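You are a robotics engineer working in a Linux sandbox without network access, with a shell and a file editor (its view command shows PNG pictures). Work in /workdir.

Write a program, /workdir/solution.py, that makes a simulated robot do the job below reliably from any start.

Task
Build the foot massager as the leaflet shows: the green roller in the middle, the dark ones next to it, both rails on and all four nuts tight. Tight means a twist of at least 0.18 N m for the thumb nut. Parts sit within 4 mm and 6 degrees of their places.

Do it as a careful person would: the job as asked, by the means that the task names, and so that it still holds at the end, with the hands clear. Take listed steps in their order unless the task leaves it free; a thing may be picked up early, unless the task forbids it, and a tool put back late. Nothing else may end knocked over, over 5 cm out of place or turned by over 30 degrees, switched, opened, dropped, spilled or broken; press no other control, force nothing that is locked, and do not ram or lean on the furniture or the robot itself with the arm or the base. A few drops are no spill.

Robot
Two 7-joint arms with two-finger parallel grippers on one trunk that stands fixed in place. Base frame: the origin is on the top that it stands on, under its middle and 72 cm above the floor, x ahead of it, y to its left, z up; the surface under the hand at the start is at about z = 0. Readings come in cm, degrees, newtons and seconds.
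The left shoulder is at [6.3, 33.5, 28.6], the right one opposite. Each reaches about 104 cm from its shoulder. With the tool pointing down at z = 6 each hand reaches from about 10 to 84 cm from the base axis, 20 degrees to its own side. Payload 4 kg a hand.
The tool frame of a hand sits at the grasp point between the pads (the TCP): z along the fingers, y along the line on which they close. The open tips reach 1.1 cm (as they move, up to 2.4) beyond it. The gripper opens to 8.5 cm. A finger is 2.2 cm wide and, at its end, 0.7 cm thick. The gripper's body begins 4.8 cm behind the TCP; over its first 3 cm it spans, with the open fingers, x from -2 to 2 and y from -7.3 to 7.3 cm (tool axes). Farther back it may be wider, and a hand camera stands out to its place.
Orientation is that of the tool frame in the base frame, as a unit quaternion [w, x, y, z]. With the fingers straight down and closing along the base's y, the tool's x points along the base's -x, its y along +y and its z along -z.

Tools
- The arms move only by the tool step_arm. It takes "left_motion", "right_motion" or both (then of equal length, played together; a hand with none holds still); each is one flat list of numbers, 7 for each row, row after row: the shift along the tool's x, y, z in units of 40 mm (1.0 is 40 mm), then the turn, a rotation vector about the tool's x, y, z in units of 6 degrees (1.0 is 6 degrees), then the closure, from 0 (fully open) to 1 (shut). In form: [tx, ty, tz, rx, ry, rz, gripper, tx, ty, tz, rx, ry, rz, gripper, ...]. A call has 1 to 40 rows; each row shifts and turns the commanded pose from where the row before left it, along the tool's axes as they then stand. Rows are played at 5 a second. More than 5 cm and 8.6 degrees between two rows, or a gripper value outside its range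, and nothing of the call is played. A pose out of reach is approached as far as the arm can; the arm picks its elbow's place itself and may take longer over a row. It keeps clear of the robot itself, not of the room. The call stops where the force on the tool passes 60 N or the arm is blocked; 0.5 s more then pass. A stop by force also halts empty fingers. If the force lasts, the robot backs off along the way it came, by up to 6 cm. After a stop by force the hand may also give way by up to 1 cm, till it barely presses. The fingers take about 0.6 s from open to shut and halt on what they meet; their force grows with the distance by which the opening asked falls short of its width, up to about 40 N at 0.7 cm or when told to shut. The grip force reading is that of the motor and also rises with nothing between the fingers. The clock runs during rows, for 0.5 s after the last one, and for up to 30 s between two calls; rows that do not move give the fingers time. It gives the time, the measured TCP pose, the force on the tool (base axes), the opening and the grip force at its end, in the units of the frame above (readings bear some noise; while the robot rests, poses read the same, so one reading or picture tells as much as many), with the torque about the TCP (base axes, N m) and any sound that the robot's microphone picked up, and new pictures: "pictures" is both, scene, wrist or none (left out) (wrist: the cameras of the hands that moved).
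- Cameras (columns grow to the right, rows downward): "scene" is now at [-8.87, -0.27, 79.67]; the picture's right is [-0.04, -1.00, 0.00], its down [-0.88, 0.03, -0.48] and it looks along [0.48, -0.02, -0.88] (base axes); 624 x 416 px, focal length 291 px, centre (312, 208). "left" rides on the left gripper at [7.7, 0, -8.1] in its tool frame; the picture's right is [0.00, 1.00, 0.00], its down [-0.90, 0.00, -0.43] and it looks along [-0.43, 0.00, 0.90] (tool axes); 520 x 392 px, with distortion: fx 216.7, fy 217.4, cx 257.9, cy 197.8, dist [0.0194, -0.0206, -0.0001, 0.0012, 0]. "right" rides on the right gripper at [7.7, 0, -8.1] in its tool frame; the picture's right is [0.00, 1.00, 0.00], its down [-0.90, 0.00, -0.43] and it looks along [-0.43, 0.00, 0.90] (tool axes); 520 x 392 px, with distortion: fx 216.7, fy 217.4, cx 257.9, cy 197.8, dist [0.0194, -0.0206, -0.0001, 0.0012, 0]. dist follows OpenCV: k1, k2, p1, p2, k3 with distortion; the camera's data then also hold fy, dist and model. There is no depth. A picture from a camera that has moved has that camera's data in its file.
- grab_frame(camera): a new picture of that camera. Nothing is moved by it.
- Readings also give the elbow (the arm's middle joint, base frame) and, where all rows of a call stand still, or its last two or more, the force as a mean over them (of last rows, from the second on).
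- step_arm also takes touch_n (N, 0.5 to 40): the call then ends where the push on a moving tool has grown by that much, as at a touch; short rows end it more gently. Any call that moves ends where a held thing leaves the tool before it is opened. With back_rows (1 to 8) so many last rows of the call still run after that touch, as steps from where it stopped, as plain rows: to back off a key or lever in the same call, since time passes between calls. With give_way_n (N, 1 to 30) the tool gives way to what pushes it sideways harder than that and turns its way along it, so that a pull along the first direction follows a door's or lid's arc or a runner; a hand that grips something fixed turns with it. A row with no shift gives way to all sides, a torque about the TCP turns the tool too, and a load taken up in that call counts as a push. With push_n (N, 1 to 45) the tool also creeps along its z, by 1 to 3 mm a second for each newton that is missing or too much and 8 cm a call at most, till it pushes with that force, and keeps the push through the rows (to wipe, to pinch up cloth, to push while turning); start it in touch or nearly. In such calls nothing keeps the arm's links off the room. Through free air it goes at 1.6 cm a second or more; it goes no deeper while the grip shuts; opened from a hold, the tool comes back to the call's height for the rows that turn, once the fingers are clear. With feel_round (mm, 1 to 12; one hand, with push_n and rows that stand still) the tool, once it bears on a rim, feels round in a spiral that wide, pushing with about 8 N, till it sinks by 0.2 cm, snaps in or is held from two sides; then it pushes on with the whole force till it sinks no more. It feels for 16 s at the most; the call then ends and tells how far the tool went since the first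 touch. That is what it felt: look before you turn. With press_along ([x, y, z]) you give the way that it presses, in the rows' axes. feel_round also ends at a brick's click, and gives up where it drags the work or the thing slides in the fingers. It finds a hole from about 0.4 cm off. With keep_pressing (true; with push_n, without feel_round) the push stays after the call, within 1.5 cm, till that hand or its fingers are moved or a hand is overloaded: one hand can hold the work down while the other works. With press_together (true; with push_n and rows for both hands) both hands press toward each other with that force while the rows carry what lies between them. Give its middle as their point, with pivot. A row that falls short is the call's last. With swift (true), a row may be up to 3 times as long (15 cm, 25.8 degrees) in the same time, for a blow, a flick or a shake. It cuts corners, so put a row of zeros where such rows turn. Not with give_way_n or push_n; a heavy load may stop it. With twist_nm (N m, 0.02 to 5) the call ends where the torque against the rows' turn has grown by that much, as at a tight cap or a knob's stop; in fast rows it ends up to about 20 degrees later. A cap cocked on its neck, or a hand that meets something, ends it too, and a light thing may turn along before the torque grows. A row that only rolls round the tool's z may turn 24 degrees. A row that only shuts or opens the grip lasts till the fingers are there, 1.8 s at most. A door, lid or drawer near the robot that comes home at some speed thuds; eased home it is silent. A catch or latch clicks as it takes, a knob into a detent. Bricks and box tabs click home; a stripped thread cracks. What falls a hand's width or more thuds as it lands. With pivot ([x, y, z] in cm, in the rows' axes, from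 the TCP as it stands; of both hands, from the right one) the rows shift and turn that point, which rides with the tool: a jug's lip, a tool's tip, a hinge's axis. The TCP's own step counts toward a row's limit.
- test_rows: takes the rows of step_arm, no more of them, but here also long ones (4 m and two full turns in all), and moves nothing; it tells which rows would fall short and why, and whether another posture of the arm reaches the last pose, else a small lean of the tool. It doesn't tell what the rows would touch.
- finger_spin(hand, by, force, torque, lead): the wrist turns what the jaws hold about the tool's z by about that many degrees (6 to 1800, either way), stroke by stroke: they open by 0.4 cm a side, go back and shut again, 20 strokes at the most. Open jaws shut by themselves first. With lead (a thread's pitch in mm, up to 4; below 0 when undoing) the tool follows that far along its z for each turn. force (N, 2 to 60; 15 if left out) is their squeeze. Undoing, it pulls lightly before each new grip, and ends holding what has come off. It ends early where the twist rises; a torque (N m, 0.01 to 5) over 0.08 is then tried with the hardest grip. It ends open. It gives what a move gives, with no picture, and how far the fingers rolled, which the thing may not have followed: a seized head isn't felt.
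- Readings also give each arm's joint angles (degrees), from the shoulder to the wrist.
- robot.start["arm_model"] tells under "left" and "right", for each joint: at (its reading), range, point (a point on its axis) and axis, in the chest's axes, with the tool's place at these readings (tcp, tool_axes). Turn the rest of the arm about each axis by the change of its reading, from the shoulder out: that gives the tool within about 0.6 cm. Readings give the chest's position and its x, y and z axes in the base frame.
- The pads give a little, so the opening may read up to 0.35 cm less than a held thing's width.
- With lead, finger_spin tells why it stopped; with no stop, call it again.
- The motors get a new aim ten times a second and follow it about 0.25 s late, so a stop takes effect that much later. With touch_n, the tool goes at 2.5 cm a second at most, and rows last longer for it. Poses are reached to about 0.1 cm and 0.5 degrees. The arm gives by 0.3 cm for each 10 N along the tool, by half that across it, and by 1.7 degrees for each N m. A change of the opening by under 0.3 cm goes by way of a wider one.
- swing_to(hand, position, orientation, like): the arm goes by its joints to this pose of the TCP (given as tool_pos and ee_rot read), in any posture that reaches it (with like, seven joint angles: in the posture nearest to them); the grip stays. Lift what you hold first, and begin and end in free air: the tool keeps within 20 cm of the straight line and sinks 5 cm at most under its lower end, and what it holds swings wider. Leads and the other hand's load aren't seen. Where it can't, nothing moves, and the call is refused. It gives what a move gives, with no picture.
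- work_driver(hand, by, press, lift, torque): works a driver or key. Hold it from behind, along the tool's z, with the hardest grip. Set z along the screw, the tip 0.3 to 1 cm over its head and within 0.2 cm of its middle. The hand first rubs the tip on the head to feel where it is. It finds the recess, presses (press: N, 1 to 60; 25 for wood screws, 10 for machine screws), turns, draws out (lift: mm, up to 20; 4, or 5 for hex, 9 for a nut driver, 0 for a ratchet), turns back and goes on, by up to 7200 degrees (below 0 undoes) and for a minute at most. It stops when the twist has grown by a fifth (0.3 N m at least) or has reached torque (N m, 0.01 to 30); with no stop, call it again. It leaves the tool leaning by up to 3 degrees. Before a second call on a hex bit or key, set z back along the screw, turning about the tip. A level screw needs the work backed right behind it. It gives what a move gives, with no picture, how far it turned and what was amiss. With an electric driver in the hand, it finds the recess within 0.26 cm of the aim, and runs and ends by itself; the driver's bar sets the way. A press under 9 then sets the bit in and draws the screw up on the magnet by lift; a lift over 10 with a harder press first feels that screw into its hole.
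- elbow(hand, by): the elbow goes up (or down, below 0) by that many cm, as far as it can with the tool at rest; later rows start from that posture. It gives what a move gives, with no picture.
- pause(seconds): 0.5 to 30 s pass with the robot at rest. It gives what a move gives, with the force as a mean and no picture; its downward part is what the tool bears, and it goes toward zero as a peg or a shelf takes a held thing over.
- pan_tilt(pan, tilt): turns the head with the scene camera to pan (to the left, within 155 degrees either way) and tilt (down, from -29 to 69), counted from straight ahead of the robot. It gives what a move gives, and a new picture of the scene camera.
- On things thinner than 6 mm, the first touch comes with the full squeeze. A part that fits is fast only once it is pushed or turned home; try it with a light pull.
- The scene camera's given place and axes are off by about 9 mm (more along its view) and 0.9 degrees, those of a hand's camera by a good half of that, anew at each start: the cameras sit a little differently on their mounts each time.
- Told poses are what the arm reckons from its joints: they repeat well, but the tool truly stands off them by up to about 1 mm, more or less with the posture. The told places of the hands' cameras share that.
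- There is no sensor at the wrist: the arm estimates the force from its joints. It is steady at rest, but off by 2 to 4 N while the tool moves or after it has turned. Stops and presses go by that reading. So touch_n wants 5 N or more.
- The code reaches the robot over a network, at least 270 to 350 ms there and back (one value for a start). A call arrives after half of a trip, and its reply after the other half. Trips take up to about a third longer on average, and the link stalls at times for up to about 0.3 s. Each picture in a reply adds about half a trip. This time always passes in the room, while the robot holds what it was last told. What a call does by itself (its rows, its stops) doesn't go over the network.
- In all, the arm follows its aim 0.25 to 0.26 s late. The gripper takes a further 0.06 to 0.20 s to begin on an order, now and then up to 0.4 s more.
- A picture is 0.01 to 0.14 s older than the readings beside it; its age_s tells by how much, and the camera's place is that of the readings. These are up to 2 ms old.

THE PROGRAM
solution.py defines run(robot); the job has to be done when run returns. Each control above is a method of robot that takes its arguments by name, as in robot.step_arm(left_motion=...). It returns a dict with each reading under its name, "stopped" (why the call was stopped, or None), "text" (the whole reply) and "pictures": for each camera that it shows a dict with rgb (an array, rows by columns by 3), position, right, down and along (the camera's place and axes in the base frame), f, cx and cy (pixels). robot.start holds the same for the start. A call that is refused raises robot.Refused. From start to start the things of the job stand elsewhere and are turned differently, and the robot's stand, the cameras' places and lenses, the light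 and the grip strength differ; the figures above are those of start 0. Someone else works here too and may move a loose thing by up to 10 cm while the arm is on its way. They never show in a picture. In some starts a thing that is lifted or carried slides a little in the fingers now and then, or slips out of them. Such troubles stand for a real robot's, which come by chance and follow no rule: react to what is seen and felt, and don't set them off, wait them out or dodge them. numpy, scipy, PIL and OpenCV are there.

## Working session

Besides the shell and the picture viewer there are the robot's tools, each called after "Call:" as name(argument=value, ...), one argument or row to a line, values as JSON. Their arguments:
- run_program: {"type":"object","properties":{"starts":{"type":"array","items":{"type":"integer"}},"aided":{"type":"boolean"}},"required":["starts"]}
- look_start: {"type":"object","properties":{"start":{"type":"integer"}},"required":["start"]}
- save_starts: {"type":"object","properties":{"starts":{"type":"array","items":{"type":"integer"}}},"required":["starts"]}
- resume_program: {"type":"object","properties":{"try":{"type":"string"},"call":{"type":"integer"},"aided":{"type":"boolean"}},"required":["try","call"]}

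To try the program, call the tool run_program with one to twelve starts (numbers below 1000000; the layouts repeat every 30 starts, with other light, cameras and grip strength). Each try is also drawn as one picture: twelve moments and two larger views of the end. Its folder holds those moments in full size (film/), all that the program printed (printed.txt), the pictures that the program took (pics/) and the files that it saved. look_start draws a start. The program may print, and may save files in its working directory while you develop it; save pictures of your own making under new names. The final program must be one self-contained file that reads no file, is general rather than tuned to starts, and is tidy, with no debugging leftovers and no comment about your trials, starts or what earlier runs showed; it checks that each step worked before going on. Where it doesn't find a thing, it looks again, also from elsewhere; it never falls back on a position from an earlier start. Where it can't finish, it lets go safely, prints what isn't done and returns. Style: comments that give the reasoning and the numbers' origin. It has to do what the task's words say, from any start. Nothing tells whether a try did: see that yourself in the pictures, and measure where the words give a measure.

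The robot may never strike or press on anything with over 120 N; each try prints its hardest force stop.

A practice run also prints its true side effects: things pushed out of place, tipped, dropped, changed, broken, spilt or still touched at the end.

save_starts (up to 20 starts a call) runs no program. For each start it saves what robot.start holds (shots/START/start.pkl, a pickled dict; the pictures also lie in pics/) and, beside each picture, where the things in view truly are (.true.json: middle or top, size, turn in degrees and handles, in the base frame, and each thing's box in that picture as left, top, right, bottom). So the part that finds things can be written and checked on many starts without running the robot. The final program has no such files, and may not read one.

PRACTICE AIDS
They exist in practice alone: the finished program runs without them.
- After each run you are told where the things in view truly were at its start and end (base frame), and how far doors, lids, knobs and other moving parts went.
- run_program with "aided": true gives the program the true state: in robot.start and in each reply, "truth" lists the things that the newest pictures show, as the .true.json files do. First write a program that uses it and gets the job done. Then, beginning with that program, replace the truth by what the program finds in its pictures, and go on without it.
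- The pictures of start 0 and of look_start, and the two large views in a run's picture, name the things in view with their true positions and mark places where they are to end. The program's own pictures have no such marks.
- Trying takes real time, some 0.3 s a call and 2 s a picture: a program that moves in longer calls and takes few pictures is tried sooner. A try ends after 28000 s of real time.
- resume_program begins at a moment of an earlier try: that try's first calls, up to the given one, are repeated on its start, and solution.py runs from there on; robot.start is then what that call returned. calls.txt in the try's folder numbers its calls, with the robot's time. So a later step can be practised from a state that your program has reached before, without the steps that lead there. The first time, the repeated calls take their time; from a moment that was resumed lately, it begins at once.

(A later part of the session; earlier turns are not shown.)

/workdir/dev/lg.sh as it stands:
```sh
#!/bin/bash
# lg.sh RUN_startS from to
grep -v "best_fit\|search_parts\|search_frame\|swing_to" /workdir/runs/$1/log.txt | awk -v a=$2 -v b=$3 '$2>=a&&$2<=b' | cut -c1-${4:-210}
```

Call:
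run_program(
  starts=[181,183,184,191,195,197,199,202,204,207,208,209],
)

```text
start 181: the program ran to its end; ended at 1669 s after 327 calls; force stops 0; side effects: none; picture: runs/027_start181/film.png
truly, at the start (base frame, cm): massager frame middle [28.1, -0.1, 3.5], turned -88.0 degrees; ribbed roller middle [35.0, 34.4, 2.9], turned -90.0 degrees; toothed roller middle [35.0, 28.2, 2.9], turned -90.0 degrees; ribbed roller middle [35.0, 22.0, 2.9], turned -90.0 degrees; cover rail middle [31.0, 41.5, 2.2], turned 0.0 degrees; toothed roller middle [35.0, -22.0, 2.9], turned -90.0 degrees; jade roller middle [35.0, -28.2, 2.9], turned -90.0 degrees; cover rail middle [37.6, -44.0, 1.5], turned -113.0 degrees; thumb nut middle [21.0, 23.0, 1.4], turned -90.0 degrees; thumb nut middle [21.0, 31.0, 1.4], turned -90.0 degrees; thumb nut middle [19.6, -16.8, 1.1], turned 124.0 degrees; thumb nut middle [19.9, -36.0, 1.4], turned -16.0 degrees; hose washers drawer middle [62.7, -4.6, 37.0], slid to 0.0 (shut 0.0, open 9.0); rubber bands drawer middle [62.7, -4.6, 30.4], slid to 0.0 (shut 0.0, open 9.0); spare batteries drawer middle [62.7, -13.8, 37.0], slid to 0.0 (shut 0.0, open 9.0); odds and ends drawer middle [62.7, -13.8, 30.4], slid to 0.0 (shut 0.0, open 9.0)
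truly, at the end (base frame, cm): massager frame middle [28.0, -0.1, 3.5], turned -88.0 degrees; ribbed roller middle [27.9, 5.4, 4.0], turned -88.0 degrees; toothed roller middle [27.7, 11.0, 4.0], turned -88.0 degrees; ribbed roller middle [28.3, -5.7, 4.0], turned -88.0 degrees; cover rail middle [35.5, 0.1, 5.2], turned -88.0 degrees; toothed roller middle [28.5, -11.3, 4.0], turned -88.0 degrees; jade roller middle [28.1, -0.2, 4.0], turned -88.0 degrees; cover rail middle [20.6, -0.5, 5.2], turned 92.0 degrees; thumb nut middle [35.7, -8.3, 6.6], turned -179.0 degrees; thumb nut middle [35.2, 8.5, 6.6], turned -89.0 degrees; thumb nut middle [20.4, 8.0, 6.6], turned 0.0 degrees; thumb nut middle [20.9, -8.8, 6.6], turned -51.0 degrees; flat batteries drawer middle [62.7, 13.8, 30.4], slid to 0.0 (shut 0.0, open 9.0); odds and ends drawer middle [62.7, -13.8, 30.4], slid to 0.0 (shut 0.0, open 9.0); coat buttons drawer middle [62.7, 13.8, 37.0], slid to 0.0 (shut 0.0, open 9.0); spare batteries drawer middle [62.7, -13.8, 37.0], slid to 0.0 (shut 0.0, open 9.0)
truly, parts that move: hose washers drawer slides from 0 (shut) to 90 (open) mm: 0 at the start, 0 to 0 on the way, 0 at the end; rubber bands drawer slides from 0 (shut) to 90 (open) mm: 0 at the start, 0 to 0 on the way, 0 at the end; spare batteries drawer slides from 0 (shut) to 90 (open) mm: 0 at the start, 0 to 0 on the way, 0 at the end; odds and ends drawer slides from 0 (shut) to 90 (open) mm: 0 at the start, 0 to 0 on the way, 0 at the end; flat batteries drawer slides from 0 (shut) to 90 (open) mm: 0 at the start, 0 to 0 on the way, 0 at the end; coat buttons drawer slides from 0 (shut) to 90 (open) mm: 0 at the start, 0 to 0 on the way, 0 at the end; spare pegs drawer slides from 0 (shut) to 90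 (open) mm: 0 at the start, 0 to 0 on the way, 0 at the end; tap washers drawer slides from 0 (shut) to 90 (open) mm: 0 at the start, 0 to 0 on the way, 0 at the end
407 Trying again: the rail slipped out of the fingers.
541 Trying again: the nut slipped out of the fingers.
1383 Trying again: the left arm stopped: stopped in row 2 (left hand): the arm was blocked; the commanded pose is now the measured one.
1669 The foot massager is built.

start 183: the program ran to its end; ended at 1544 s after 317 calls; force stops 0; side effects: none; picture: runs/027_start183/film.png
truly, at the start (base frame, cm): massager frame middle [27.1, -0.6, 3.5], turned -82.0 degrees; ribbed roller middle [35.0, 34.4, 2.9], turned -90.0 degrees; toothed roller middle [35.0, 28.2, 2.9], turned -90.0 degrees; ribbed roller middle [35.0, 22.0, 2.9], turned -90.0 degrees; cover rail middle [24.5, 43.3, 1.8], turned 173.0 degrees; toothed roller middle [35.0, -22.0, 2.9], turned -90.0 degrees; jade roller middle [35.0, -28.2, 2.9], turned -90.0 degrees; cover rail middle [29.4, -48.5, 1.1], turned 161.0 degrees; thumb nut middle [21.0, 23.0, 1.4], turned -90.0 degrees; thumb nut middle [21.0, 31.0, 1.4], turned -90.0 degrees; thumb nut middle [18.7, -22.4, 1.4], turned -11.0 degrees; thumb nut middle [25.2, -34.8, 1.4], turned -10.0 degrees; hose washers drawer middle [62.7, -4.6, 37.0], slid to 0.0 (shut 0.0, open 9.0); rubber bands drawer middle [62.7, -4.6, 30.4], slid to 0.0 (shut 0.0, open 9.0); spare batteries drawer middle [62.7, -13.8, 37.0], slid to 0.0 (shut 0.0, open 9.0); odds and ends drawer middle [62.7, -13.8, 30.4], slid to 0.0 (shut 0.0, open 9.0)
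truly, at the end (base frame, cm): massager frame middle [27.0, -0.5, 3.5], turned -82.0 degrees; ribbed roller middle [26.3, 5.0, 4.0], turned -82.0 degrees; toothed roller middle [25.5, 10.5, 4.0], turned -82.0 degrees; ribbed roller middle [27.9, -6.1, 4.0], turned -82.0 degrees; cover rail middle [19.8, -1.6, 5.2], turned -82.0 degrees; toothed roller middle [28.7, -11.6, 4.0], turned -82.0 degrees; jade roller middle [27.1, -0.5, 4.0], turned -82.0 degrees; cover rail middle [34.4, 0.5, 5.2], turned -82.0 degrees; thumb nut middle [35.6, -7.8, 6.6], turned -174.0 degrees; thumb nut middle [18.5, 6.7, 6.6], turned -174.0 degrees; thumb nut middle [33.1, 8.9, 6.6], turned -40.0 degrees; thumb nut middle [20.9, -9.9, 6.6], turned -27.0 degrees; odds and ends drawer middle [62.7, -13.8, 30.4], slid to 0.0 (shut 0.0, open 9.0); flat batteries drawer middle [62.7, 13.8, 30.4], slid to 0.0 (shut 0.0, open 9.0); spare batteries drawer middle [62.7, -13.8, 37.0], slid to 0.0 (shut 0.0, open 9.0); coat buttons drawer middle [62.7, 13.8, 37.0], slid to 0.0 (shut 0.0, open 9.0)
truly, parts that move: hose washers drawer slides from 0 (shut) to 90 (open) mm: 0 at the start, 0 to 0 on the way, 0 at the end; rubber bands drawer slides from 0 (shut) to 90 (open) mm: 0 at the start, 0 to 0 on the way, 0 at the end; spare batteries drawer slides from 0 (shut) to 90 (open) mm: 0 at the start, 0 to 0 on the way, 0 at the end; odds and ends drawer slides from 0 (shut) to 90 (open) mm: 0 at the start, 0 to 0 on the way, 0 at the end; flat batteries drawer slides from 0 (shut) to 90 (open) mm: 0 at the start, 0 to 0 on the way, 0 at the end; coat buttons drawer slides from 0 (shut) to 90 (open) mm: 0 at the start, 0 to 0 on the way, 0 at the end; spare pegs drawer slides from 0 (shut) to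 90 (open) mm: 0 at the start, 0 to 0 on the way, 0 at the end
1231 Trying again: the nut slipped out of the fingers.
1544 The foot massager is built.

start 184: the program ran to its end; ended at 1359 s after 262 calls; force stops 0; side effects: none; picture: runs/027_start184/film.png
truly, at the start (base frame, cm): massager frame middle [32.5, -2.3, 3.5], turned -84.0 degrees; ribbed roller middle [35.0, 34.4, 2.9], turned -90.0 degrees; toothed roller middle [35.0, 28.2, 2.9], turned -90.0 degrees; ribbed roller middle [35.0, 22.0, 2.9], turned -90.0 degrees; cover rail middle [31.0, 41.5, 2.2], turned 0.0 degrees; toothed roller middle [35.0, -22.0, 2.9], turned -90.0 degrees; jade roller middle [38.0, -34.2, 2.2], turned -93.0 degrees; cover rail middle [35.8, -42.6, 1.4], turned -26.0 degrees; thumb nut middle [7.2, 8.1, 0.9], turned -147.0 degrees; thumb nut middle [21.0, 31.0, 1.4], turned -90.0 degrees; thumb nut middle [19.4, -25.2, 1.4], turned -137.0 degrees; thumb nut middle [20.0, -33.3, 1.4], turned 26.0 degrees; flat batteries drawer middle [62.7, 13.8, 30.4], slid to 0.0 (shut 0.0, open 9.0); coat buttons drawer middle [62.7, 13.8, 37.0], slid to 0.0 (shut 0.0, open 9.0); odds and ends drawer middle [62.7, -13.8, 30.4], slid to 0.0 (shut 0.0, open 9.0); rubber bands drawer middle [62.7, -4.6, 30.4], slid to 0.0 (shut 0.0, open 9.0)
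truly, at the end (base frame, cm): massager frame middle [32.4, -2.4, 3.5], turned -84.0 degrees; ribbed roller middle [31.9, 3.2, 4.0], turned -84.0 degrees; toothed roller middle [31.3, 8.8, 4.0], turned -84.0 degrees; ribbed roller middle [33.1, -8.0, 4.0], turned -84.0 degrees; cover rail middle [39.9, -1.6, 5.2], turned -84.0 degrees; toothed roller middle [33.7, -13.5, 4.0], turned -84.0 degrees; jade roller middle [32.5, -2.4, 4.0], turned -84.0 degrees; cover rail middle [25.1, -3.2, 5.2], turned 96.0 degrees; thumb nut middle [40.7, -9.9, 6.6], turned 125.0 degrees; thumb nut middle [24.2, 5.2, 6.6], turned -92.0 degrees; thumb nut middle [26.0, -11.5, 6.6], turned 180.0 degrees; thumb nut middle [38.9, 6.8, 6.6], turned 140.0 degrees; flat batteries drawer middle [62.7, 13.8, 30.4], slid to 0.0 (shut 0.0, open 9.0); coat buttons drawer middle [62.7, 13.8, 37.0], slid to -0.0 (shut 0.0, open 9.0); odds and ends drawer middle [62.7, -13.8, 30.4], slid to 0.0 (shut 0.0, open 9.0); spare batteries drawer middle [62.7, -13.8, 37.0], slid to 0.0 (shut 0.0, open 9.0)
truly, parts that move: flat batteries drawer slides from 0 (shut) to 90 (open) mm: 0 at the start, 0 to 0 on the way, 0 at the end; coat buttons drawer slides from 0 (shut) to 90 (open) mm: 0 at the start, 0 to 0 on the way, -0 at the end; odds and ends drawer slides from 0 (shut) to 90 (open) mm: 0 at the start, 0 to 0 on the way, 0 at the end; rubber bands drawer slides from 0 (shut) to 90 (open) mm: 0 at the start, 0 to 0 on the way, 0 at the end; spare batteries drawer slides from 0 (shut) to 90 (open) mm: 0 at the start, 0 to 0 on the way, 0 at the end; spare pegs drawer slides from 0 (shut) to 90 (open) mm: 0 at the start, 0 to 0 on the way, 0 at the end
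1358 The foot massager is built.

start 191: the program ran to its end; ended at 1382 s after 266 calls; force stops 0; side effects: none; picture: runs/027_start191/film.png
truly, at the start (base frame, cm): massager frame middle [28.4, -0.1, 3.5], turned -64.0 degrees; ribbed roller middle [35.0, 34.4, 2.9], turned -90.0 degrees; toothed roller middle [35.0, 28.2, 2.9], turned -90.0 degrees; ribbed roller middle [35.0, 22.0, 2.9], turned -90.0 degrees; cover rail middle [31.0, 41.5, 2.2], turned 0.0 degrees; toothed roller middle [35.0, -22.0, 2.9], turned -90.0 degrees; jade roller middle [35.0, -28.2, 2.9], turned -90.0 degrees; cover rail middle [27.9, -49.3, 1.1], turned -25.0 degrees; thumb nut middle [21.0, 23.0, 1.4], turned -90.0 degrees; thumb nut middle [21.0, 31.0, 1.4], turned -90.0 degrees; thumb nut middle [18.6, -25.0, 1.4], turned -54.0 degrees; thumb nut middle [25.7, -34.6, 1.4], turned 81.0 degrees; rubber bands drawer middle [62.7, -4.6, 30.4], slid to 0.0 (shut 0.0, open 9.0); odds and ends drawer middle [62.7, -13.8, 30.4], slid to 0.0 (shut 0.0, open 9.0); hose washers drawer middle [62.7, -4.6, 37.0], slid to 0.0 (shut 0.0, open 9.0); spare batteries drawer middle [62.7, -13.8, 37.0], slid to 0.0 (shut 0.0, open 9.0)
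truly, at the end (base frame, cm): massager frame middle [28.4, -0.1, 3.5], turned -64.0 degrees; ribbed roller middle [26.1, 4.9, 4.0], turned -64.0 degrees; toothed roller middle [23.6, 10.0, 4.0], turned -64.0 degrees; ribbed roller middle [30.9, -5.2, 4.0], turned -64.0 degrees; cover rail middle [35.2, 3.0, 5.2], turned -64.0 degrees; toothed roller middle [33.3, -10.2, 4.0], turned -64.0 degrees; jade roller middle [28.5, -0.1, 4.0], turned -64.0 degrees; cover rail middle [21.7, -3.3, 5.2], turned 116.0 degrees; thumb nut middle [25.4, -10.9, 6.6], turned -153.0 degrees; thumb nut middle [31.5, 10.6, 6.6], turned -64.0 degrees; thumb nut middle [18.1, 4.2, 6.6], turned -84.0 degrees; thumb nut middle [38.7, -4.5, 6.6], turned 72.0 degrees; flat batteries drawer middle [62.7, 13.8, 30.4], slid to 0.0 (shut 0.0, open 9.0); odds and ends drawer middle [62.7, -13.8, 30.4], slid to 0.0 (shut 0.0, open 9.0); coat buttons drawer middle [62.7, 13.8, 37.0], slid to 0.0 (shut 0.0, open 9.0); spare batteries drawer middle [62.7, -13.8, 37.0], slid to 0.0 (shut 0.0, open 9.0)
truly, parts that move: rubber bands drawer slides from 0 (shut) to 90 (open) mm: 0 at the start, 0 to 0 on the way, 0 at the end; odds and ends drawer slides from 0 (shut) to 90 (open) mm: 0 at the start, 0 to 0 on the way, 0 at the end; hose washers drawer slides from 0 (shut) to 90 (open) mm: 0 at the start, 0 to 0 on the way, 0 at the end; spare batteries drawer slides from 0 (shut) to 90 (open) mm: 0 at the start, 0 to 0 on the way, 0 at the end; flat batteries drawer slides from 0 (shut) to 90 (open) mm: 0 at the start, 0 to 0 on the way, 0 at the end; coat buttons drawer slides from 0 (shut) to 90 (open) mm: 0 at the start, 0 to 0 on the way, 0 at the end; spare pegs drawer slides from 0 (shut) to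 90 (open) mm: 0 at the start, 0 to 0 on the way, 0 at the end
1382 The foot massager is built.

start 195: the program ran to its end; ended at 1392 s after 267 calls; force stops 0; side effects: none; picture: runs/027_start195/film.png
truly, at the start (base frame, cm): massager frame middle [33.3, 4.9, 3.5], turned -86.0 degrees; ribbed roller middle [35.0, 39.4, 2.9], turned -90.0 degrees; toothed roller middle [35.0, 33.2, 2.9], turned -90.0 degrees; ribbed roller middle [35.0, 27.0, 2.9], turned -90.0 degrees; cover rail middle [31.0, 46.5, 2.2], turned 0.0 degrees; toothed roller middle [35.0, -17.0, 2.9], turned -90.0 degrees; jade roller middle [32.3, -27.6, 2.2], turned -87.0 degrees; cover rail middle [42.0, -34.3, 2.0], turned -179.0 degrees; thumb nut middle [21.0, 28.0, 1.4], turned -90.0 degrees; thumb nut middle [21.0, 36.0, 1.4], turned -90.0 degrees; thumb nut middle [21.6, -21.6, 1.4], turned -48.0 degrees; thumb nut middle [19.5, -31.7, 1.4], turned -163.0 degrees; odds and ends drawer middle [62.7, -8.8, 30.4], slid to 0.0 (shut 0.0, open 9.0); rubber bands drawer middle [62.7, 0.4, 30.4], slid to 0.0 (shut 0.0, open 9.0); spare batteries drawer middle [62.7, -8.8, 37.0], slid to 0.0 (shut 0.0, open 9.0); hose washers drawer middle [62.7, 0.4, 37.0], slid to 0.0 (shut 0.0, open 9.0)
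truly, at the end (base frame, cm): massager frame middle [33.1, 5.0, 3.5], turned -86.0 degrees; ribbed roller middle [32.8, 10.5, 4.0], turned -86.0 degrees; toothed roller middle [32.4, 16.1, 4.0], turned -86.0 degrees; ribbed roller middle [33.6, -0.6, 4.0], turned -86.0 degrees; cover rail middle [40.6, 5.5, 5.2], turned -86.0 degrees; toothed roller middle [34.1, -6.2, 4.0], turned -86.0 degrees; jade roller middle [33.2, 5.0, 4.0], turned -86.0 degrees; cover rail middle [25.7, 4.4, 5.2], turned -86.0 degrees; thumb nut middle [25.1, 12.8, 6.6], turned -92.0 degrees; thumb nut middle [26.4, -4.0, 6.6], turned -133.0 degrees; thumb nut middle [39.9, 13.9, 6.6], turned 7.0 degrees; thumb nut middle [41.2, -2.9, 6.6], turned -44.0 degrees; odds and ends drawer middle [62.7, -8.8, 30.4], slid to 0.0 (shut 0.0, open 9.0); flat batteries drawer middle [62.7, 18.8, 30.4], slid to 0.0 (shut 0.0, open 9.0); spare batteries drawer middle [62.7, -8.8, 37.0], slid to 0.0 (shut 0.0, open 9.0); coat buttons drawer middle [62.7, 18.8, 37.0], slid to 0.0 (shut 0.0, open 9.0)
truly, parts that move: odds and ends drawer slides from 0 (shut) to 90 (open) mm: 0 at the start, 0 to 0 on the way, 0 at the end; rubber bands drawer slides from 0 (shut) to 90 (open) mm: 0 at the start, 0 to 0 on the way, 0 at the end; spare batteries drawer slides from 0 (shut) to 90 (open) mm: 0 at the start, 0 to 0 on the way, 0 at the end; hose washers drawer slides from 0 (shut) to 90 (open) mm: 0 at the start, 0 to 0 on the way, 0 at the end; flat batteries drawer slides from 0 (shut) to 90 (open) mm: 0 at the start, 0 to 0 on the way, 0 at the end; coat buttons drawer slides from 0 (shut) to 90 (open) mm: 0 at the start, 0 to 0 on the way, 0 at the end; spare pegs drawer slides from 0 (shut) to 90 (open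) mm: 0 at the start, 0 to 0 on the way, 0 at the end; tap washers drawer slides from 0 (shut) to 90 (open) mm: 0 at the start, 0 to 0 on the way, 0 at the end
1391 The foot massager is built.

start 197: the program ran to its end; ended at 1380 s after 266 calls; force stops 0; side effects: none; picture: runs/027_start197/film.png
truly, at the start (base frame, cm): massager frame middle [28.5, 0.0, 3.5], turned -90.0 degrees; ribbed roller middle [35.0, 34.4, 2.9], turned -90.0 degrees; toothed roller middle [35.0, 28.2, 2.9], turned -90.0 degrees; ribbed roller middle [35.0, 22.0, 2.9], turned -90.0 degrees; cover rail middle [31.0, 41.5, 2.2], turned 0.0 degrees; toothed roller middle [35.9, -16.8, 1.7], turned -90.0 degrees; jade roller middle [37.4, -33.0, 2.2], turned -80.0 degrees; cover rail middle [25.8, -46.4, 1.4], turned -89.0 degrees; thumb nut middle [21.0, 23.0, 1.4], turned -90.0 degrees; thumb nut middle [21.0, 31.0, 1.4], turned -90.0 degrees; thumb nut middle [23.8, -28.4, 1.4], turned 179.0 degrees; thumb nut middle [20.4, -37.8, 1.4], turned -4.0 degrees; flat batteries drawer middle [62.7, 13.8, 30.4], slid to 0.0 (shut 0.0, open 9.0); coat buttons drawer middle [62.7, 13.8, 37.0], slid to 0.0 (shut 0.0, open 9.0); spare batteries drawer middle [62.7, -13.8, 37.0], slid to 0.0 (shut 0.0, open 9.0); odds and ends drawer middle [62.7, -13.8, 30.4], slid to 0.0 (shut 0.0, open 9.0)
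truly, at the end (base frame, cm): massager frame middle [28.4, 0.0, 3.5], turned -90.0 degrees; ribbed roller middle [28.5, 5.6, 4.0], turned -90.0 degrees; toothed roller middle [28.5, 11.2, 4.0], turned -90.0 degrees; ribbed roller middle [28.5, -5.5, 4.0], turned -90.0 degrees; cover rail middle [35.9, 0.1, 5.2], turned -90.0 degrees; toothed roller middle [28.5, -11.2, 4.0], turned -90.0 degrees; jade roller middle [28.5, 0.0, 4.0], turned -90.0 degrees; cover rail middle [21.0, 0.0, 5.2], turned 90.0 degrees; thumb nut middle [35.9, -8.4, 6.6], turned 177.0 degrees; thumb nut middle [35.8, 8.4, 6.6], turned -91.0 degrees; thumb nut middle [21.1, -8.4, 6.6], turned 135.0 degrees; thumb nut middle [21.0, 8.4, 6.6], turned 87.0 degrees; flat batteries drawer middle [62.7, 13.8, 30.4], slid to 0.0 (shut 0.0, open 9.0); odds and ends drawer middle [62.7, -13.8, 30.4], slid to 0.0 (shut 0.0, open 9.0); coat buttons drawer middle [62.7, 13.8, 37.0], slid to 0.0 (shut 0.0, open 9.0); spare batteries drawer middle [62.7, -13.8, 37.0], slid to 0.0 (shut 0.0, open 9.0)
truly, parts that move: flat batteries drawer slides from 0 (shut) to 90 (open) mm: 0 at the start, 0 to 0 on the way, 0 at the end; coat buttons drawer slides from 0 (shut) to 90 (open) mm: 0 at the start, 0 to 0 on the way, 0 at the end; spare batteries drawer slides from 0 (shut) to 90 (open) mm: 0 at the start, 0 to 0 on the way, 0 at the end; odds and ends drawer slides from 0 (shut) to 90 (open) mm: 0 at the start, 0 to 0 on the way, 0 at the end; spare pegs drawer slides from 0 (shut) to 90 (open) mm: 0 at the start, 0 to 0 on the way, 0 at the end; rubber bands drawer slides from 0 (shut) to 90 (open) mm: 0 at the start, 0 to 0 on the way, 0 at the end; hose washers drawer slides from 0 (shut) to 90 (open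) mm: 0 at the start, 0 to 0 on the way, 0 at the end
1380 The foot massager is built.

start 199: the program ran to its end; ended at 1419 s after 283 calls; force stops 0; side effects: none; picture: runs/027_start199/film.png
truly, at the start (base frame, cm): massager frame middle [31.8, -0.9, 3.5], turned -111.0 degrees; ribbed roller middle [40.0, 34.4, 2.9], turned -90.0 degrees; toothed roller middle [40.0, 28.2, 2.9], turned -90.0 degrees; ribbed roller middle [40.0, 22.0, 2.9], turned -90.0 degrees; cover rail middle [36.0, 41.5, 2.2], turned 0.0 degrees; toothed roller middle [40.0, -22.0, 2.9], turned -90.0 degrees; jade roller middle [46.2, -34.7, 2.6], turned -53.0 degrees; cover rail middle [41.2, -46.8, 0.5], turned 178.0 degrees; thumb nut middle [23.2, 20.7, 1.4], turned 135.0 degrees; thumb nut middle [26.0, 31.0, 1.4], turned -90.0 degrees; thumb nut middle [25.4, -25.0, 1.4], turned 75.0 degrees; thumb nut middle [31.3, -40.4, 1.4], turned 72.0 degrees; odds and ends drawer middle [67.7, -13.8, 30.4], slid to 0.0 (shut 0.0, open 9.0); spare batteries drawer middle [67.7, -13.8, 37.0], slid to 0.0 (shut 0.0, open 9.0); rubber bands drawer middle [67.7, -4.6, 30.4], slid to 0.0 (shut 0.0, open 9.0); flat batteries drawer middle [67.7, 13.8, 30.4], slid to 0.0 (shut 0.0, open 9.0)
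truly, at the end (base frame, cm): massager frame middle [31.9, -0.9, 3.5], turned -111.0 degrees; ribbed roller middle [33.9, 4.4, 4.0], turned -111.0 degrees; toothed roller middle [35.9, 9.6, 4.0], turned -111.0 degrees; ribbed roller middle [30.0, -6.1, 4.0], turned -111.0 degrees; cover rail middle [38.9, -3.5, 5.2], turned -111.0 degrees; toothed roller middle [28.0, -11.3, 4.0], turned -111.0 degrees; jade roller middle [31.9, -0.9, 4.0], turned -111.0 degrees; cover rail middle [24.9, 1.8, 5.2], turned -111.0 degrees; thumb nut middle [22.0, -6.1, 6.6], turned 25.0 degrees; thumb nut middle [41.8, 4.4, 6.6], turned -129.0 degrees; thumb nut middle [27.9, 9.6, 6.6], turned 113.0 degrees; thumb nut middle [35.8, -11.4, 6.6], turned 16.0 degrees; flat batteries drawer middle [67.7, 13.8, 30.4], slid to 0.0 (shut 0.0, open 9.0); green roller tray middle [36.0, 31.5, 1.6], turned -90.0 degrees; green spares tray middle [36.0, -31.5, 1.6], turned -90.0 degrees; coat buttons drawer middle [67.7, 13.8, 37.0], slid to 0.0 (shut 0.0, open 9.0)
truly, parts that move: odds and ends drawer slides from 0 (shut) to 90 (open) mm: 0 at the start, 0 to 0 on the way, 0 at the end; spare batteries drawer slides from 0 (shut) to 90 (open) mm: 0 at the start, 0 to 0 on the way, 0 at the end; rubber bands drawer slides from 0 (shut) to 90 (open) mm: 0 at the start, 0 to 0 on the way, 0 at the end; flat batteries drawer slides from 0 (shut) to 90 (open) mm: 0 at the start, 0 to 0 on the way, 0 at the end; coat buttons drawer slides from 0 (shut) to 90 (open) mm: 0 at the start, 0 to 0 on the way, 0 at the end; spare pegs drawer slides from 0 (shut) to 90 (open) mm: 0 at the start, 0 to 0 on the way, 0 at the end
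1418 The foot massager is built.

start 202: the program ran to its end; ended at 1389 s after 277 calls; force stops 0; side effects: none; picture: runs/027_start202/film.png
truly, at the start (base frame, cm): massager frame middle [32.0, 3.4, 3.5], turned -81.0 degrees; ribbed roller middle [40.0, 39.4, 2.9], turned -90.0 degrees; toothed roller middle [40.0, 33.2, 2.9], turned -90.0 degrees; ribbed roller middle [40.0, 27.0, 2.9], turned -90.0 degrees; cover rail middle [36.0, 46.5, 2.2], turned 0.0 degrees; toothed roller middle [40.0, -17.0, 2.9], turned -90.0 degrees; jade roller middle [40.0, -23.2, 2.9], turned -90.0 degrees; cover rail middle [41.8, -41.3, 0.5], turned -179.0 degrees; thumb nut middle [26.0, 28.0, 1.4], turned -90.0 degrees; thumb nut middle [26.0, 36.0, 1.4], turned -90.0 degrees; thumb nut middle [23.6, -20.3, 1.4], turned 24.0 degrees; thumb nut middle [35.6, -32.7, 1.4], turned 147.0 degrees; coat buttons drawer middle [67.7, 18.8, 37.0], slid to 0.0 (shut 0.0, open 9.0); flat batteries drawer middle [67.7, 18.8, 30.4], slid to 0.0 (shut 0.0, open 9.0); rubber bands drawer middle [67.7, 0.4, 30.4], slid to 0.0 (shut 0.0, open 9.0); odds and ends drawer middle [67.7, -8.8, 30.4], slid to 0.0 (shut 0.0, open 9.0)
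truly, at the end (base frame, cm): massager frame middle [31.9, 3.4, 3.5], turned -81.0 degrees; ribbed roller middle [31.2, 8.9, 4.0], turned -81.0 degrees; toothed roller middle [30.3, 14.4, 4.0], turned -81.0 degrees; ribbed roller middle [32.8, -2.2, 4.0], turned -81.0 degrees; cover rail middle [39.3, 4.4, 5.2], turned -81.0 degrees; toothed roller middle [33.6, -7.7, 4.0], turned -81.0 degrees; jade roller middle [32.0, 3.3, 4.0], turned -81.0 degrees; cover rail middle [24.6, 2.3, 5.2], turned -81.0 degrees; thumb nut middle [25.8, -6.0, 6.6], turned -170.0 degrees; thumb nut middle [38.0, 12.8, 6.6], turned -108.0 degrees; thumb nut middle [23.4, 10.6, 6.6], turned 20.0 degrees; thumb nut middle [40.5, -3.8, 6.6], turned 136.0 degrees; flat batteries drawer middle [67.7, 18.8, 30.4], slid to 0.0 (shut 0.0, open 9.0); green roller tray middle [36.0, 36.5, 1.6], turned -90.0 degrees; green spares tray middle [36.0, -26.5, 1.6], turned -90.0 degrees; coat buttons drawer middle [67.7, 18.8, 37.0], slid to 0.0 (shut 0.0, open 9.0)
truly, parts that move: coat buttons drawer slides from 0 (shut) to 90 (open) mm: 0 at the start, 0 to 0 on the way, 0 at the end; flat batteries drawer slides from 0 (shut) to 90 (open) mm: 0 at the start, 0 to 0 on the way, 0 at the end; rubber bands drawer slides from 0 (shut) to 90 (open) mm: 0 at the start, 0 to 0 on the way, 0 at the end; odds and ends drawer slides from 0 (shut) to 90 (open) mm: 0 at the start, 0 to 0 on the way, 0 at the end; spare batteries drawer slides from 0 (shut) to 90 (open) mm: 0 at the start, 0 to 0 on the way, 0 at the end; spare pegs drawer slides from 0 (shut) to 90 (open) mm: 0 at the start, 0 to 0 on the way, 0 at the end
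1389 The foot massager is built.

start 204: the program ran to its end; ended at 1348 s after 262 calls; force stops 0; side effects: none; picture: runs/027_start204/film.png
truly, at the start (base frame, cm): massager frame middle [29.3, -1.6, 3.5], turned -85.0 degrees; ribbed roller middle [35.0, 34.4, 2.9], turned -90.0 degrees; toothed roller middle [35.0, 28.2, 2.9], turned -90.0 degrees; ribbed roller middle [35.0, 22.0, 2.9], turned -90.0 degrees; cover rail middle [31.0, 41.5, 2.2], turned 0.0 degrees; toothed roller middle [35.0, -22.0, 2.9], turned -90.0 degrees; jade roller middle [35.0, -28.2, 2.9], turned -90.0 degrees; cover rail middle [40.4, -39.3, 1.8], turned 20.0 degrees; thumb nut middle [21.0, 23.0, 1.4], turned -90.0 degrees; thumb nut middle [21.0, 31.0, 1.4], turned -90.0 degrees; thumb nut middle [21.0, -23.0, 1.4], turned -90.0 degrees; thumb nut middle [23.4, -28.1, 1.4], turned -138.0 degrees; odds and ends drawer middle [62.7, -13.8, 30.4], slid to 0.0 (shut 0.0, open 9.0); rubber bands drawer middle [62.7, -4.6, 30.4], slid to 0.0 (shut 0.0, open 9.0); spare batteries drawer middle [62.7, -13.8, 37.0], slid to 0.0 (shut 0.0, open 9.0); flat batteries drawer middle [62.7, 13.8, 30.4], slid to 0.0 (shut 0.0, open 9.0)
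truly, at the end (base frame, cm): massager frame middle [29.3, -1.6, 3.5], turned -85.0 degrees; ribbed roller middle [28.9, 4.0, 4.0], turned -85.0 degrees; toothed roller middle [28.3, 9.6, 4.0], turned -85.0 degrees; ribbed roller middle [29.9, -7.2, 4.0], turned -85.0 degrees; cover rail middle [36.8, -0.9, 5.2], turned -85.0 degrees; toothed roller middle [30.4, -12.8, 4.0], turned -85.0 degrees; jade roller middle [29.4, -1.6, 4.0], turned -85.0 degrees; cover rail middle [22.0, -2.2, 5.2], turned 95.0 degrees; thumb nut middle [37.4, -9.3, 6.6], turned 179.0 degrees; thumb nut middle [21.2, 6.1, 6.6], turned -85.0 degrees; thumb nut middle [35.9, 7.5, 6.6], turned -42.0 degrees; thumb nut middle [22.7, -10.6, 6.6], turned -174.0 degrees; flat batteries drawer middle [62.7, 13.8, 30.4], slid to 0.0 (shut 0.0, open 9.0); coat buttons drawer middle [62.7, 13.8, 37.0], slid to 0.0 (shut 0.0, open 9.0); odds and ends drawer middle [62.7, -13.8, 30.4], slid to 0.0 (shut 0.0, open 9.0); spare batteries drawer middle [62.7, -13.8, 37.0], slid to 0.0 (shut 0.0, open 9.0)
truly, parts that move: odds and ends drawer slides from 0 (shut) to 90 (open) mm: 0 at the start, 0 to 0 on the way, 0 at the end; rubber bands drawer slides from 0 (shut) to 90 (open) mm: 0 at the start, 0 to 0 on the way, 0 at the end; spare batteries drawer slides from 0 (shut) to 90 (open) mm: 0 at the start, 0 to 0 on the way, 0 at the end; flat batteries drawer slides from 0 (shut) to 90 (open) mm: 0 at the start, 0 to 0 on the way, 0 at the end; coat buttons drawer slides from 0 (shut) to 90 (open) mm: 0 at the start, 0 to 0 on the way, 0 at the end; spare pegs drawer slides from 0 (shut) to 90 (open) mm: 0 at the start, 0 to 0 on the way, 0 at the end
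1348 The foot massager is built.

start 207: the program ran to its end; ended at 1462 s after 286 calls; force stops 0; side effects: none; picture: runs/027_start207/film.png
truly, at the start (base frame, cm): massager frame middle [27.1, 8.1, 3.5], turned -91.0 degrees; ribbed roller middle [35.0, 44.4, 2.9], turned -90.0 degrees; toothed roller middle [35.0, 38.2, 2.9], turned -90.0 degrees; ribbed roller middle [35.0, 32.0, 2.9], turned -90.0 degrees; cover rail middle [33.1, 56.5, 0.5], turned -179.0 degrees; toothed roller middle [35.0, -12.0, 2.9], turned -90.0 degrees; jade roller middle [35.0, -18.2, 2.9], turned -90.0 degrees; cover rail middle [38.7, -34.3, 1.6], turned -3.0 degrees; thumb nut middle [21.0, 33.0, 1.4], turned -90.0 degrees; thumb nut middle [21.0, 41.0, 1.4], turned -90.0 degrees; thumb nut middle [20.4, -10.6, 1.4], turned -39.0 degrees; thumb nut middle [27.4, -24.9, 1.4], turned -147.0 degrees; foot massager leaflet middle [56.6, 12.7, 13.3], turned -91.0 degrees; odds and ends drawer middle [62.7, -3.8, 30.4], slid to 0.0 (shut 0.0, open 9.0); spare pegs drawer middle [62.7, 14.6, 30.4], slid to 0.0 (shut 0.0, open 9.0); hose washers drawer middle [62.7, 5.4, 37.0], slid to 0.0 (shut 0.0, open 9.0)
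truly, at the end (base frame, cm): massager frame middle [27.1, 8.1, 3.5], turned -91.0 degrees; ribbed roller middle [27.2, 13.7, 4.0], turned 89.0 degrees; toothed roller middle [27.3, 19.3, 4.0], turned -91.0 degrees; ribbed roller middle [27.0, 2.5, 4.0], turned -91.0 degrees; cover rail middle [19.6, 8.2, 5.2], turned 89.0 degrees; toothed roller middle [26.9, -3.1, 4.0], turned -91.0 degrees; jade roller middle [27.1, 8.1, 4.0], turned -91.0 degrees; cover rail middle [34.5, 8.0, 5.2], turned 89.0 degrees; thumb nut middle [19.8, 16.6, 6.6], turned -113.0 degrees; thumb nut middle [34.6, 16.3, 6.6], turned -136.0 degrees; thumb nut middle [34.3, -0.4, 6.6], turned -152.0 degrees; thumb nut middle [19.5, -0.2, 6.6], turned 178.0 degrees; flat batteries drawer middle [62.7, 23.8, 30.4], slid to 0.0 (shut 0.0, open 9.0); coat buttons drawer middle [62.7, 23.8, 37.0], slid to 0.0 (shut 0.0, open 9.0); odds and ends drawer middle [62.7, -3.8, 30.4], slid to 0.0 (shut 0.0, open 9.0); spare batteries drawer middle [62.7, -3.8, 37.0], slid to 0.0 (shut 0.0, open 9.0)
truly, parts that move: odds and ends drawer slides from 0 (shut) to 90 (open) mm: 0 at the start, 0 to 0 on the way, 0 at the end; spare pegs drawer slides from 0 (shut) to 90 (open) mm: 0 at the start, 0 to 0 on the way, 0 at the end; hose washers drawer slides from 0 (shut) to 90 (open) mm: 0 at the start, 0 to 0 on the way, 0 at the end; flat batteries drawer slides from 0 (shut) to 90 (open) mm: 0 at the start, 0 to 0 on the way, 0 at the end; coat buttons drawer slides from 0 (shut) to 90 (open) mm: 0 at the start, 0 to 0 on the way, 0 at the end; tap washers drawer slides from 0 (shut) to 90 (open) mm: 0 at the start, 0 to 0 on the way, 0 at the end; spare batteries drawer slides from 0 (shut) to 90 (open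) mm: 0 at the start, 0 to 0 on the way, 0 at the end
1461 The foot massager is built.

start 208: the program ran to its end; ended at 1451 s after 266 calls; force stops 0; side effects: none; picture: runs/027_start208/film.png
truly, at the start (base frame, cm): massager frame middle [28.5, 0.0, 3.5], turned -90.0 degrees; ribbed roller middle [35.0, 34.4, 2.9], turned -90.0 degrees; toothed roller middle [35.0, 28.2, 2.9], turned -90.0 degrees; ribbed roller middle [35.0, 22.0, 2.9], turned -90.0 degrees; cover rail middle [31.0, 41.5, 2.2], turned 0.0 degrees; toothed roller middle [26.2, -15.4, 1.7], turned -91.0 degrees; jade roller middle [35.0, -28.2, 2.9], turned -90.0 degrees; cover rail middle [38.8, -38.0, 1.7], turned -14.0 degrees; thumb nut middle [16.9, 10.6, 0.9], turned 52.0 degrees; thumb nut middle [21.0, 31.0, 1.4], turned -90.0 degrees; thumb nut middle [21.0, -23.0, 1.4], turned -90.0 degrees; thumb nut middle [23.2, -28.1, 1.4], turned -64.0 degrees; odds and ends drawer middle [62.7, -13.8, 30.4], slid to 0.0 (shut 0.0, open 9.0); rubber bands drawer middle [62.7, -4.6, 30.4], slid to 0.0 (shut 0.0, open 9.0); flat batteries drawer middle [62.7, 13.8, 30.4], slid to 0.0 (shut 0.0, open 9.0); spare batteries drawer middle [62.7, -13.8, 37.0], slid to 0.0 (shut 0.0, open 9.0)
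truly, at the end (base frame, cm): massager frame middle [28.4, 0.0, 3.5], turned -90.0 degrees; ribbed roller middle [28.4, 5.6, 4.0], turned -90.0 degrees; toothed roller middle [28.5, -11.2, 4.0], turned -90.0 degrees; ribbed roller middle [28.5, -5.6, 4.0], turned -90.0 degrees; cover rail middle [35.9, 0.1, 5.2], turned -90.0 degrees; toothed roller middle [28.4, 11.2, 4.0], turned 90.0 degrees; jade roller middle [28.4, 0.0, 4.0], turned -90.0 degrees; cover rail middle [21.0, 0.0, 5.2], turned 90.0 degrees; thumb nut middle [35.8, -8.3, 6.6], turned 46.0 degrees; thumb nut middle [21.0, -8.4, 6.6], turned -90.0 degrees; thumb nut middle [35.7, 8.5, 6.6], turned -45.0 degrees; thumb nut middle [20.9, 8.4, 6.6], turned -90.0 degrees; odds and ends drawer middle [62.7, -13.8, 30.4], slid to 0.0 (shut 0.0, open 9.0); flat batteries drawer middle [62.7, 13.8, 30.4], slid to 0.0 (shut 0.0, open 9.0); spare batteries drawer middle [62.7, -13.8, 37.0], slid to 0.0 (shut 0.0, open 9.0); coat buttons drawer middle [62.7, 13.8, 37.0], slid to 0.0 (shut 0.0, open 9.0)
truly, parts that move: odds and ends drawer slides from 0 (shut) to 90 (open) mm: 0 at the start, 0 to 0 on the way, 0 at the end; rubber bands drawer slides from 0 (shut) to 90 (open) mm: 0 at the start, 0 to 0 on the way, 0 at the end; flat batteries drawer slides from 0 (shut) to 90 (open) mm: 0 at the start, 0 to 0 on the way, 0 at the end; spare batteries drawer slides from 0 (shut) to 90 (open) mm: 0 at the start, 0 to 0 on the way, 0 at the end; coat buttons drawer slides from 0 (shut) to 90 (open) mm: 0 at the start, 0 to 0 on the way, 0 at the end; spare pegs drawer slides from 0 (shut) to 90 (open) mm: 0 at the start, 0 to 0 on the way, 0 at the end
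1450 The foot massager is built.

start 209: the program ran to its end; ended at 1429 s after 286 calls; force stops 0; side effects: none; picture: runs/027_start209/film.png
truly, at the start (base frame, cm): massager frame middle [30.8, 3.7, 3.5], turned -82.0 degrees; ribbed roller middle [35.0, 39.4, 2.9], turned -90.0 degrees; toothed roller middle [35.0, 33.2, 2.9], turned -90.0 degrees; ribbed roller middle [35.0, 27.0, 2.9], turned -90.0 degrees; cover rail middle [31.0, 46.5, 2.2], turned 0.0 degrees; toothed roller middle [35.0, -17.0, 2.9], turned -90.0 degrees; jade roller middle [35.0, -23.2, 2.9], turned -90.0 degrees; cover rail middle [34.0, -42.0, 0.5], turned 180.0 degrees; thumb nut middle [21.0, 28.0, 1.4], turned -90.0 degrees; thumb nut middle [21.0, 36.0, 1.4], turned -90.0 degrees; thumb nut middle [21.0, -18.0, 1.4], turned -90.0 degrees; thumb nut middle [23.6, -27.6, 1.4], turned -42.0 degrees; flat batteries drawer middle [62.7, 18.8, 30.4], slid to 0.0 (shut 0.0, open 9.0); coat buttons drawer middle [62.7, 18.8, 37.0], slid to 0.0 (shut 0.0, open 9.0); rubber bands drawer middle [62.7, 0.4, 30.4], slid to 0.0 (shut 0.0, open 9.0); odds and ends drawer middle [62.7, -8.8, 30.4], slid to 0.0 (shut 0.0, open 9.0)
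truly, at the end (base frame, cm): massager frame middle [30.8, 3.7, 3.5], turned -82.0 degrees; ribbed roller middle [31.6, -1.8, 4.0], turned -82.0 degrees; toothed roller middle [29.3, 14.9, 4.0], turned -82.0 degrees; ribbed roller middle [30.1, 9.3, 4.0], turned -82.0 degrees; cover rail middle [38.2, 4.8, 5.2], turned -82.0 degrees; toothed roller middle [32.3, -7.3, 4.0], turned -82.0 degrees; jade roller middle [30.8, 3.8, 4.0], turned -82.0 degrees; cover rail middle [23.4, 2.7, 5.2], turned -82.0 degrees; thumb nut middle [22.3, 11.1, 6.6], turned -82.0 degrees; thumb nut middle [24.6, -5.6, 6.6], turned -130.0 degrees; thumb nut middle [37.0, 13.1, 6.6], turned -39.0 degrees; thumb nut middle [39.2, -3.6, 6.6], turned -85.0 degrees; flat batteries drawer middle [62.7, 18.8, 30.4], slid to 0.0 (shut 0.0, open 9.0); coat buttons drawer middle [62.7, 18.8, 37.0], slid to 0.0 (shut 0.0, open 9.0); odds and ends drawer middle [62.7, -8.8, 30.4], slid to 0.0 (shut 0.0, open 9.0); spare batteries drawer middle [62.7, -8.8, 37.0], slid to 0.0 (shut 0.0, open 9.0)
truly, parts that move: flat batteries drawer slides from 0 (shut) to 90 (open) mm: 0 at the start, 0 to 0 on the way, 0 at the end; coat buttons drawer slides from 0 (shut) to 90 (open) mm: 0 at the start, 0 to 0 on the way, 0 at the end; rubber bands drawer slides from 0 (shut) to 90 (open) mm: 0 at the start, 0 to 0 on the way, 0 at the end; odds and ends drawer slides from 0 (shut) to 90 (open) mm: 0 at the start, 0 to 0 on the way, 0 at the end; spare pegs drawer slides from 0 (shut) to 90 (open) mm: 0 at the start, 0 to 0 on the way, 0 at the end; spare batteries drawer slides from 0 (shut) to 90 (open) mm: 0 at the start, 0 to 0 on the way, 0 at the end; tap washers drawer slides from 0 (shut) to 90 (open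) mm: 0 at the start, 0 to 0 on the way, 0 at the end
196 Trying again: the toothed slipped out of the fingers.
1429 The foot massager is built.
```

```bash
cd /workdir && ls runs | tail -15 && dev/lg.sh 027_start181 1340 1400 260
```

```text
025_start161
025_start169
026_start147
027_start181
027_start183
027_start184
027_start191
027_start195
027_start197
027_start199
027_start202
027_start204
027_start207
027_start208
027_start209
 283 1346.1    feel [ right 0.40] -> 0.00 <40.53 -0.00 3.00 f0.1 l14> at <40.54 -0.05 3.05 f0.0 l14>
 284 1347.4    set_fingers [ right 4.00] -> None 4.05
 285 1349.1   > survey [ nut] real 2612 cpu 186
 286 1352.5   plan [ nut [[-1 -1]] [left right]] -> 1.3 left <41.19 -0.17 3.13 f-0.0 l1> grip[0.  0.  2.1 0.  0.  0. ] w4.0 gap0.58 
 288 1364.8   fit_loose [nut [v89 v90]] -> <41.14 -0.07 1.23 h88.8 s55.1> 
 288 1364.8   plan [ nut [[-1 -1]] [left]] -> 6.6 left <41.62 -0.09 3.28 f178.9 l13> grip[ 1.4  0.   1.6  0.  42.  -0. ] w4.0 gap1.08 
 289 1377.3   fit_loose [nut [v89 v90 v91]] -> <41.11 -0.10 1.09 h89.9 s52.7> 
 289 1377.3   plan [ nut [[-1 -1]] [left]] -> 6.3 left <41.72 -0.08 3.11 f179.8 l17> grip[ 1.2  0.   1.7  0.  36.  -0. ] w4.0 gap0.87 
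 290 1383.0   CALL step_arm {'pictures': 'none'} stopped in row 2 (left hand): the arm was blocked; the commanded pose is now the measured one {'the left forearm leant on something, up to 21 N': '', 'stops so far': 1, 'stopped in row 2 (left hand)': 'the arm w
 290 1383.0  PRINT Trying again: the left arm stopped: stopped in row 2 (left hand): the arm was blocked; the commanded pose is now the measured one.
 290 1383.0  > clear_up [] real 2661 cpu 204
 291 1384.2    CALL step_arm {'pictures': 'none'} None {'the left forearm leant on something, up to 5 N': '', 'stops so far': 1} [42.64, -0.09, 7.5] [7.8, 64.5, -62.0, 78.8, 41.8, 75.5, 110.9] 5.0
 291 1384.2   set_fingers [ left 5.00] -> None 5.0
 292 1386.0   CALL step_arm {'pictures': 'none'} stopped in row 5 (left hand): the arm was blocked (forearm on something outside); the commanded pose is now the measured one {'the left forearm leant on something, up to 53 N': '', 'hardest press of base, trunk 
 292 1386.0  STATE
 292 1386.0  > straighten [ left] real 2665 cpu 204
 293 1387.4   CALL step_arm {'pictures': 'none'} stopped in row 3 (left hand): the arm was blocked; the commanded pose is now the measured one {'the left forearm leant on something, up to 30 N': '', 'hardest press of base, trunk or arm so far': '39 N', 'stops 
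 294 1389.6  > mount_nut [] real 2670 cpu 204
 294 1389.6   > survey [ nut] real 2670 cpu 204
 295 1395.4    CALL step_arm {'pictures': 'wrist'} None {'hardest press of base, trunk or arm so far': '39 N', 'stops so far': 4} [41.9, 28.92, 30.02] [-14.7, 9.9, -24.5, 98.0, 4.0, 73.2, -10.7] 5.0
 295 1395.4   plan [ nut [[-1 -1]] [left right]] -> 1.6 right <41.16 -0.15 3.11 f0.0 l1> grip[0.  0.  2.1 0.  0.  0. ] w4.0 gap0.83 
```

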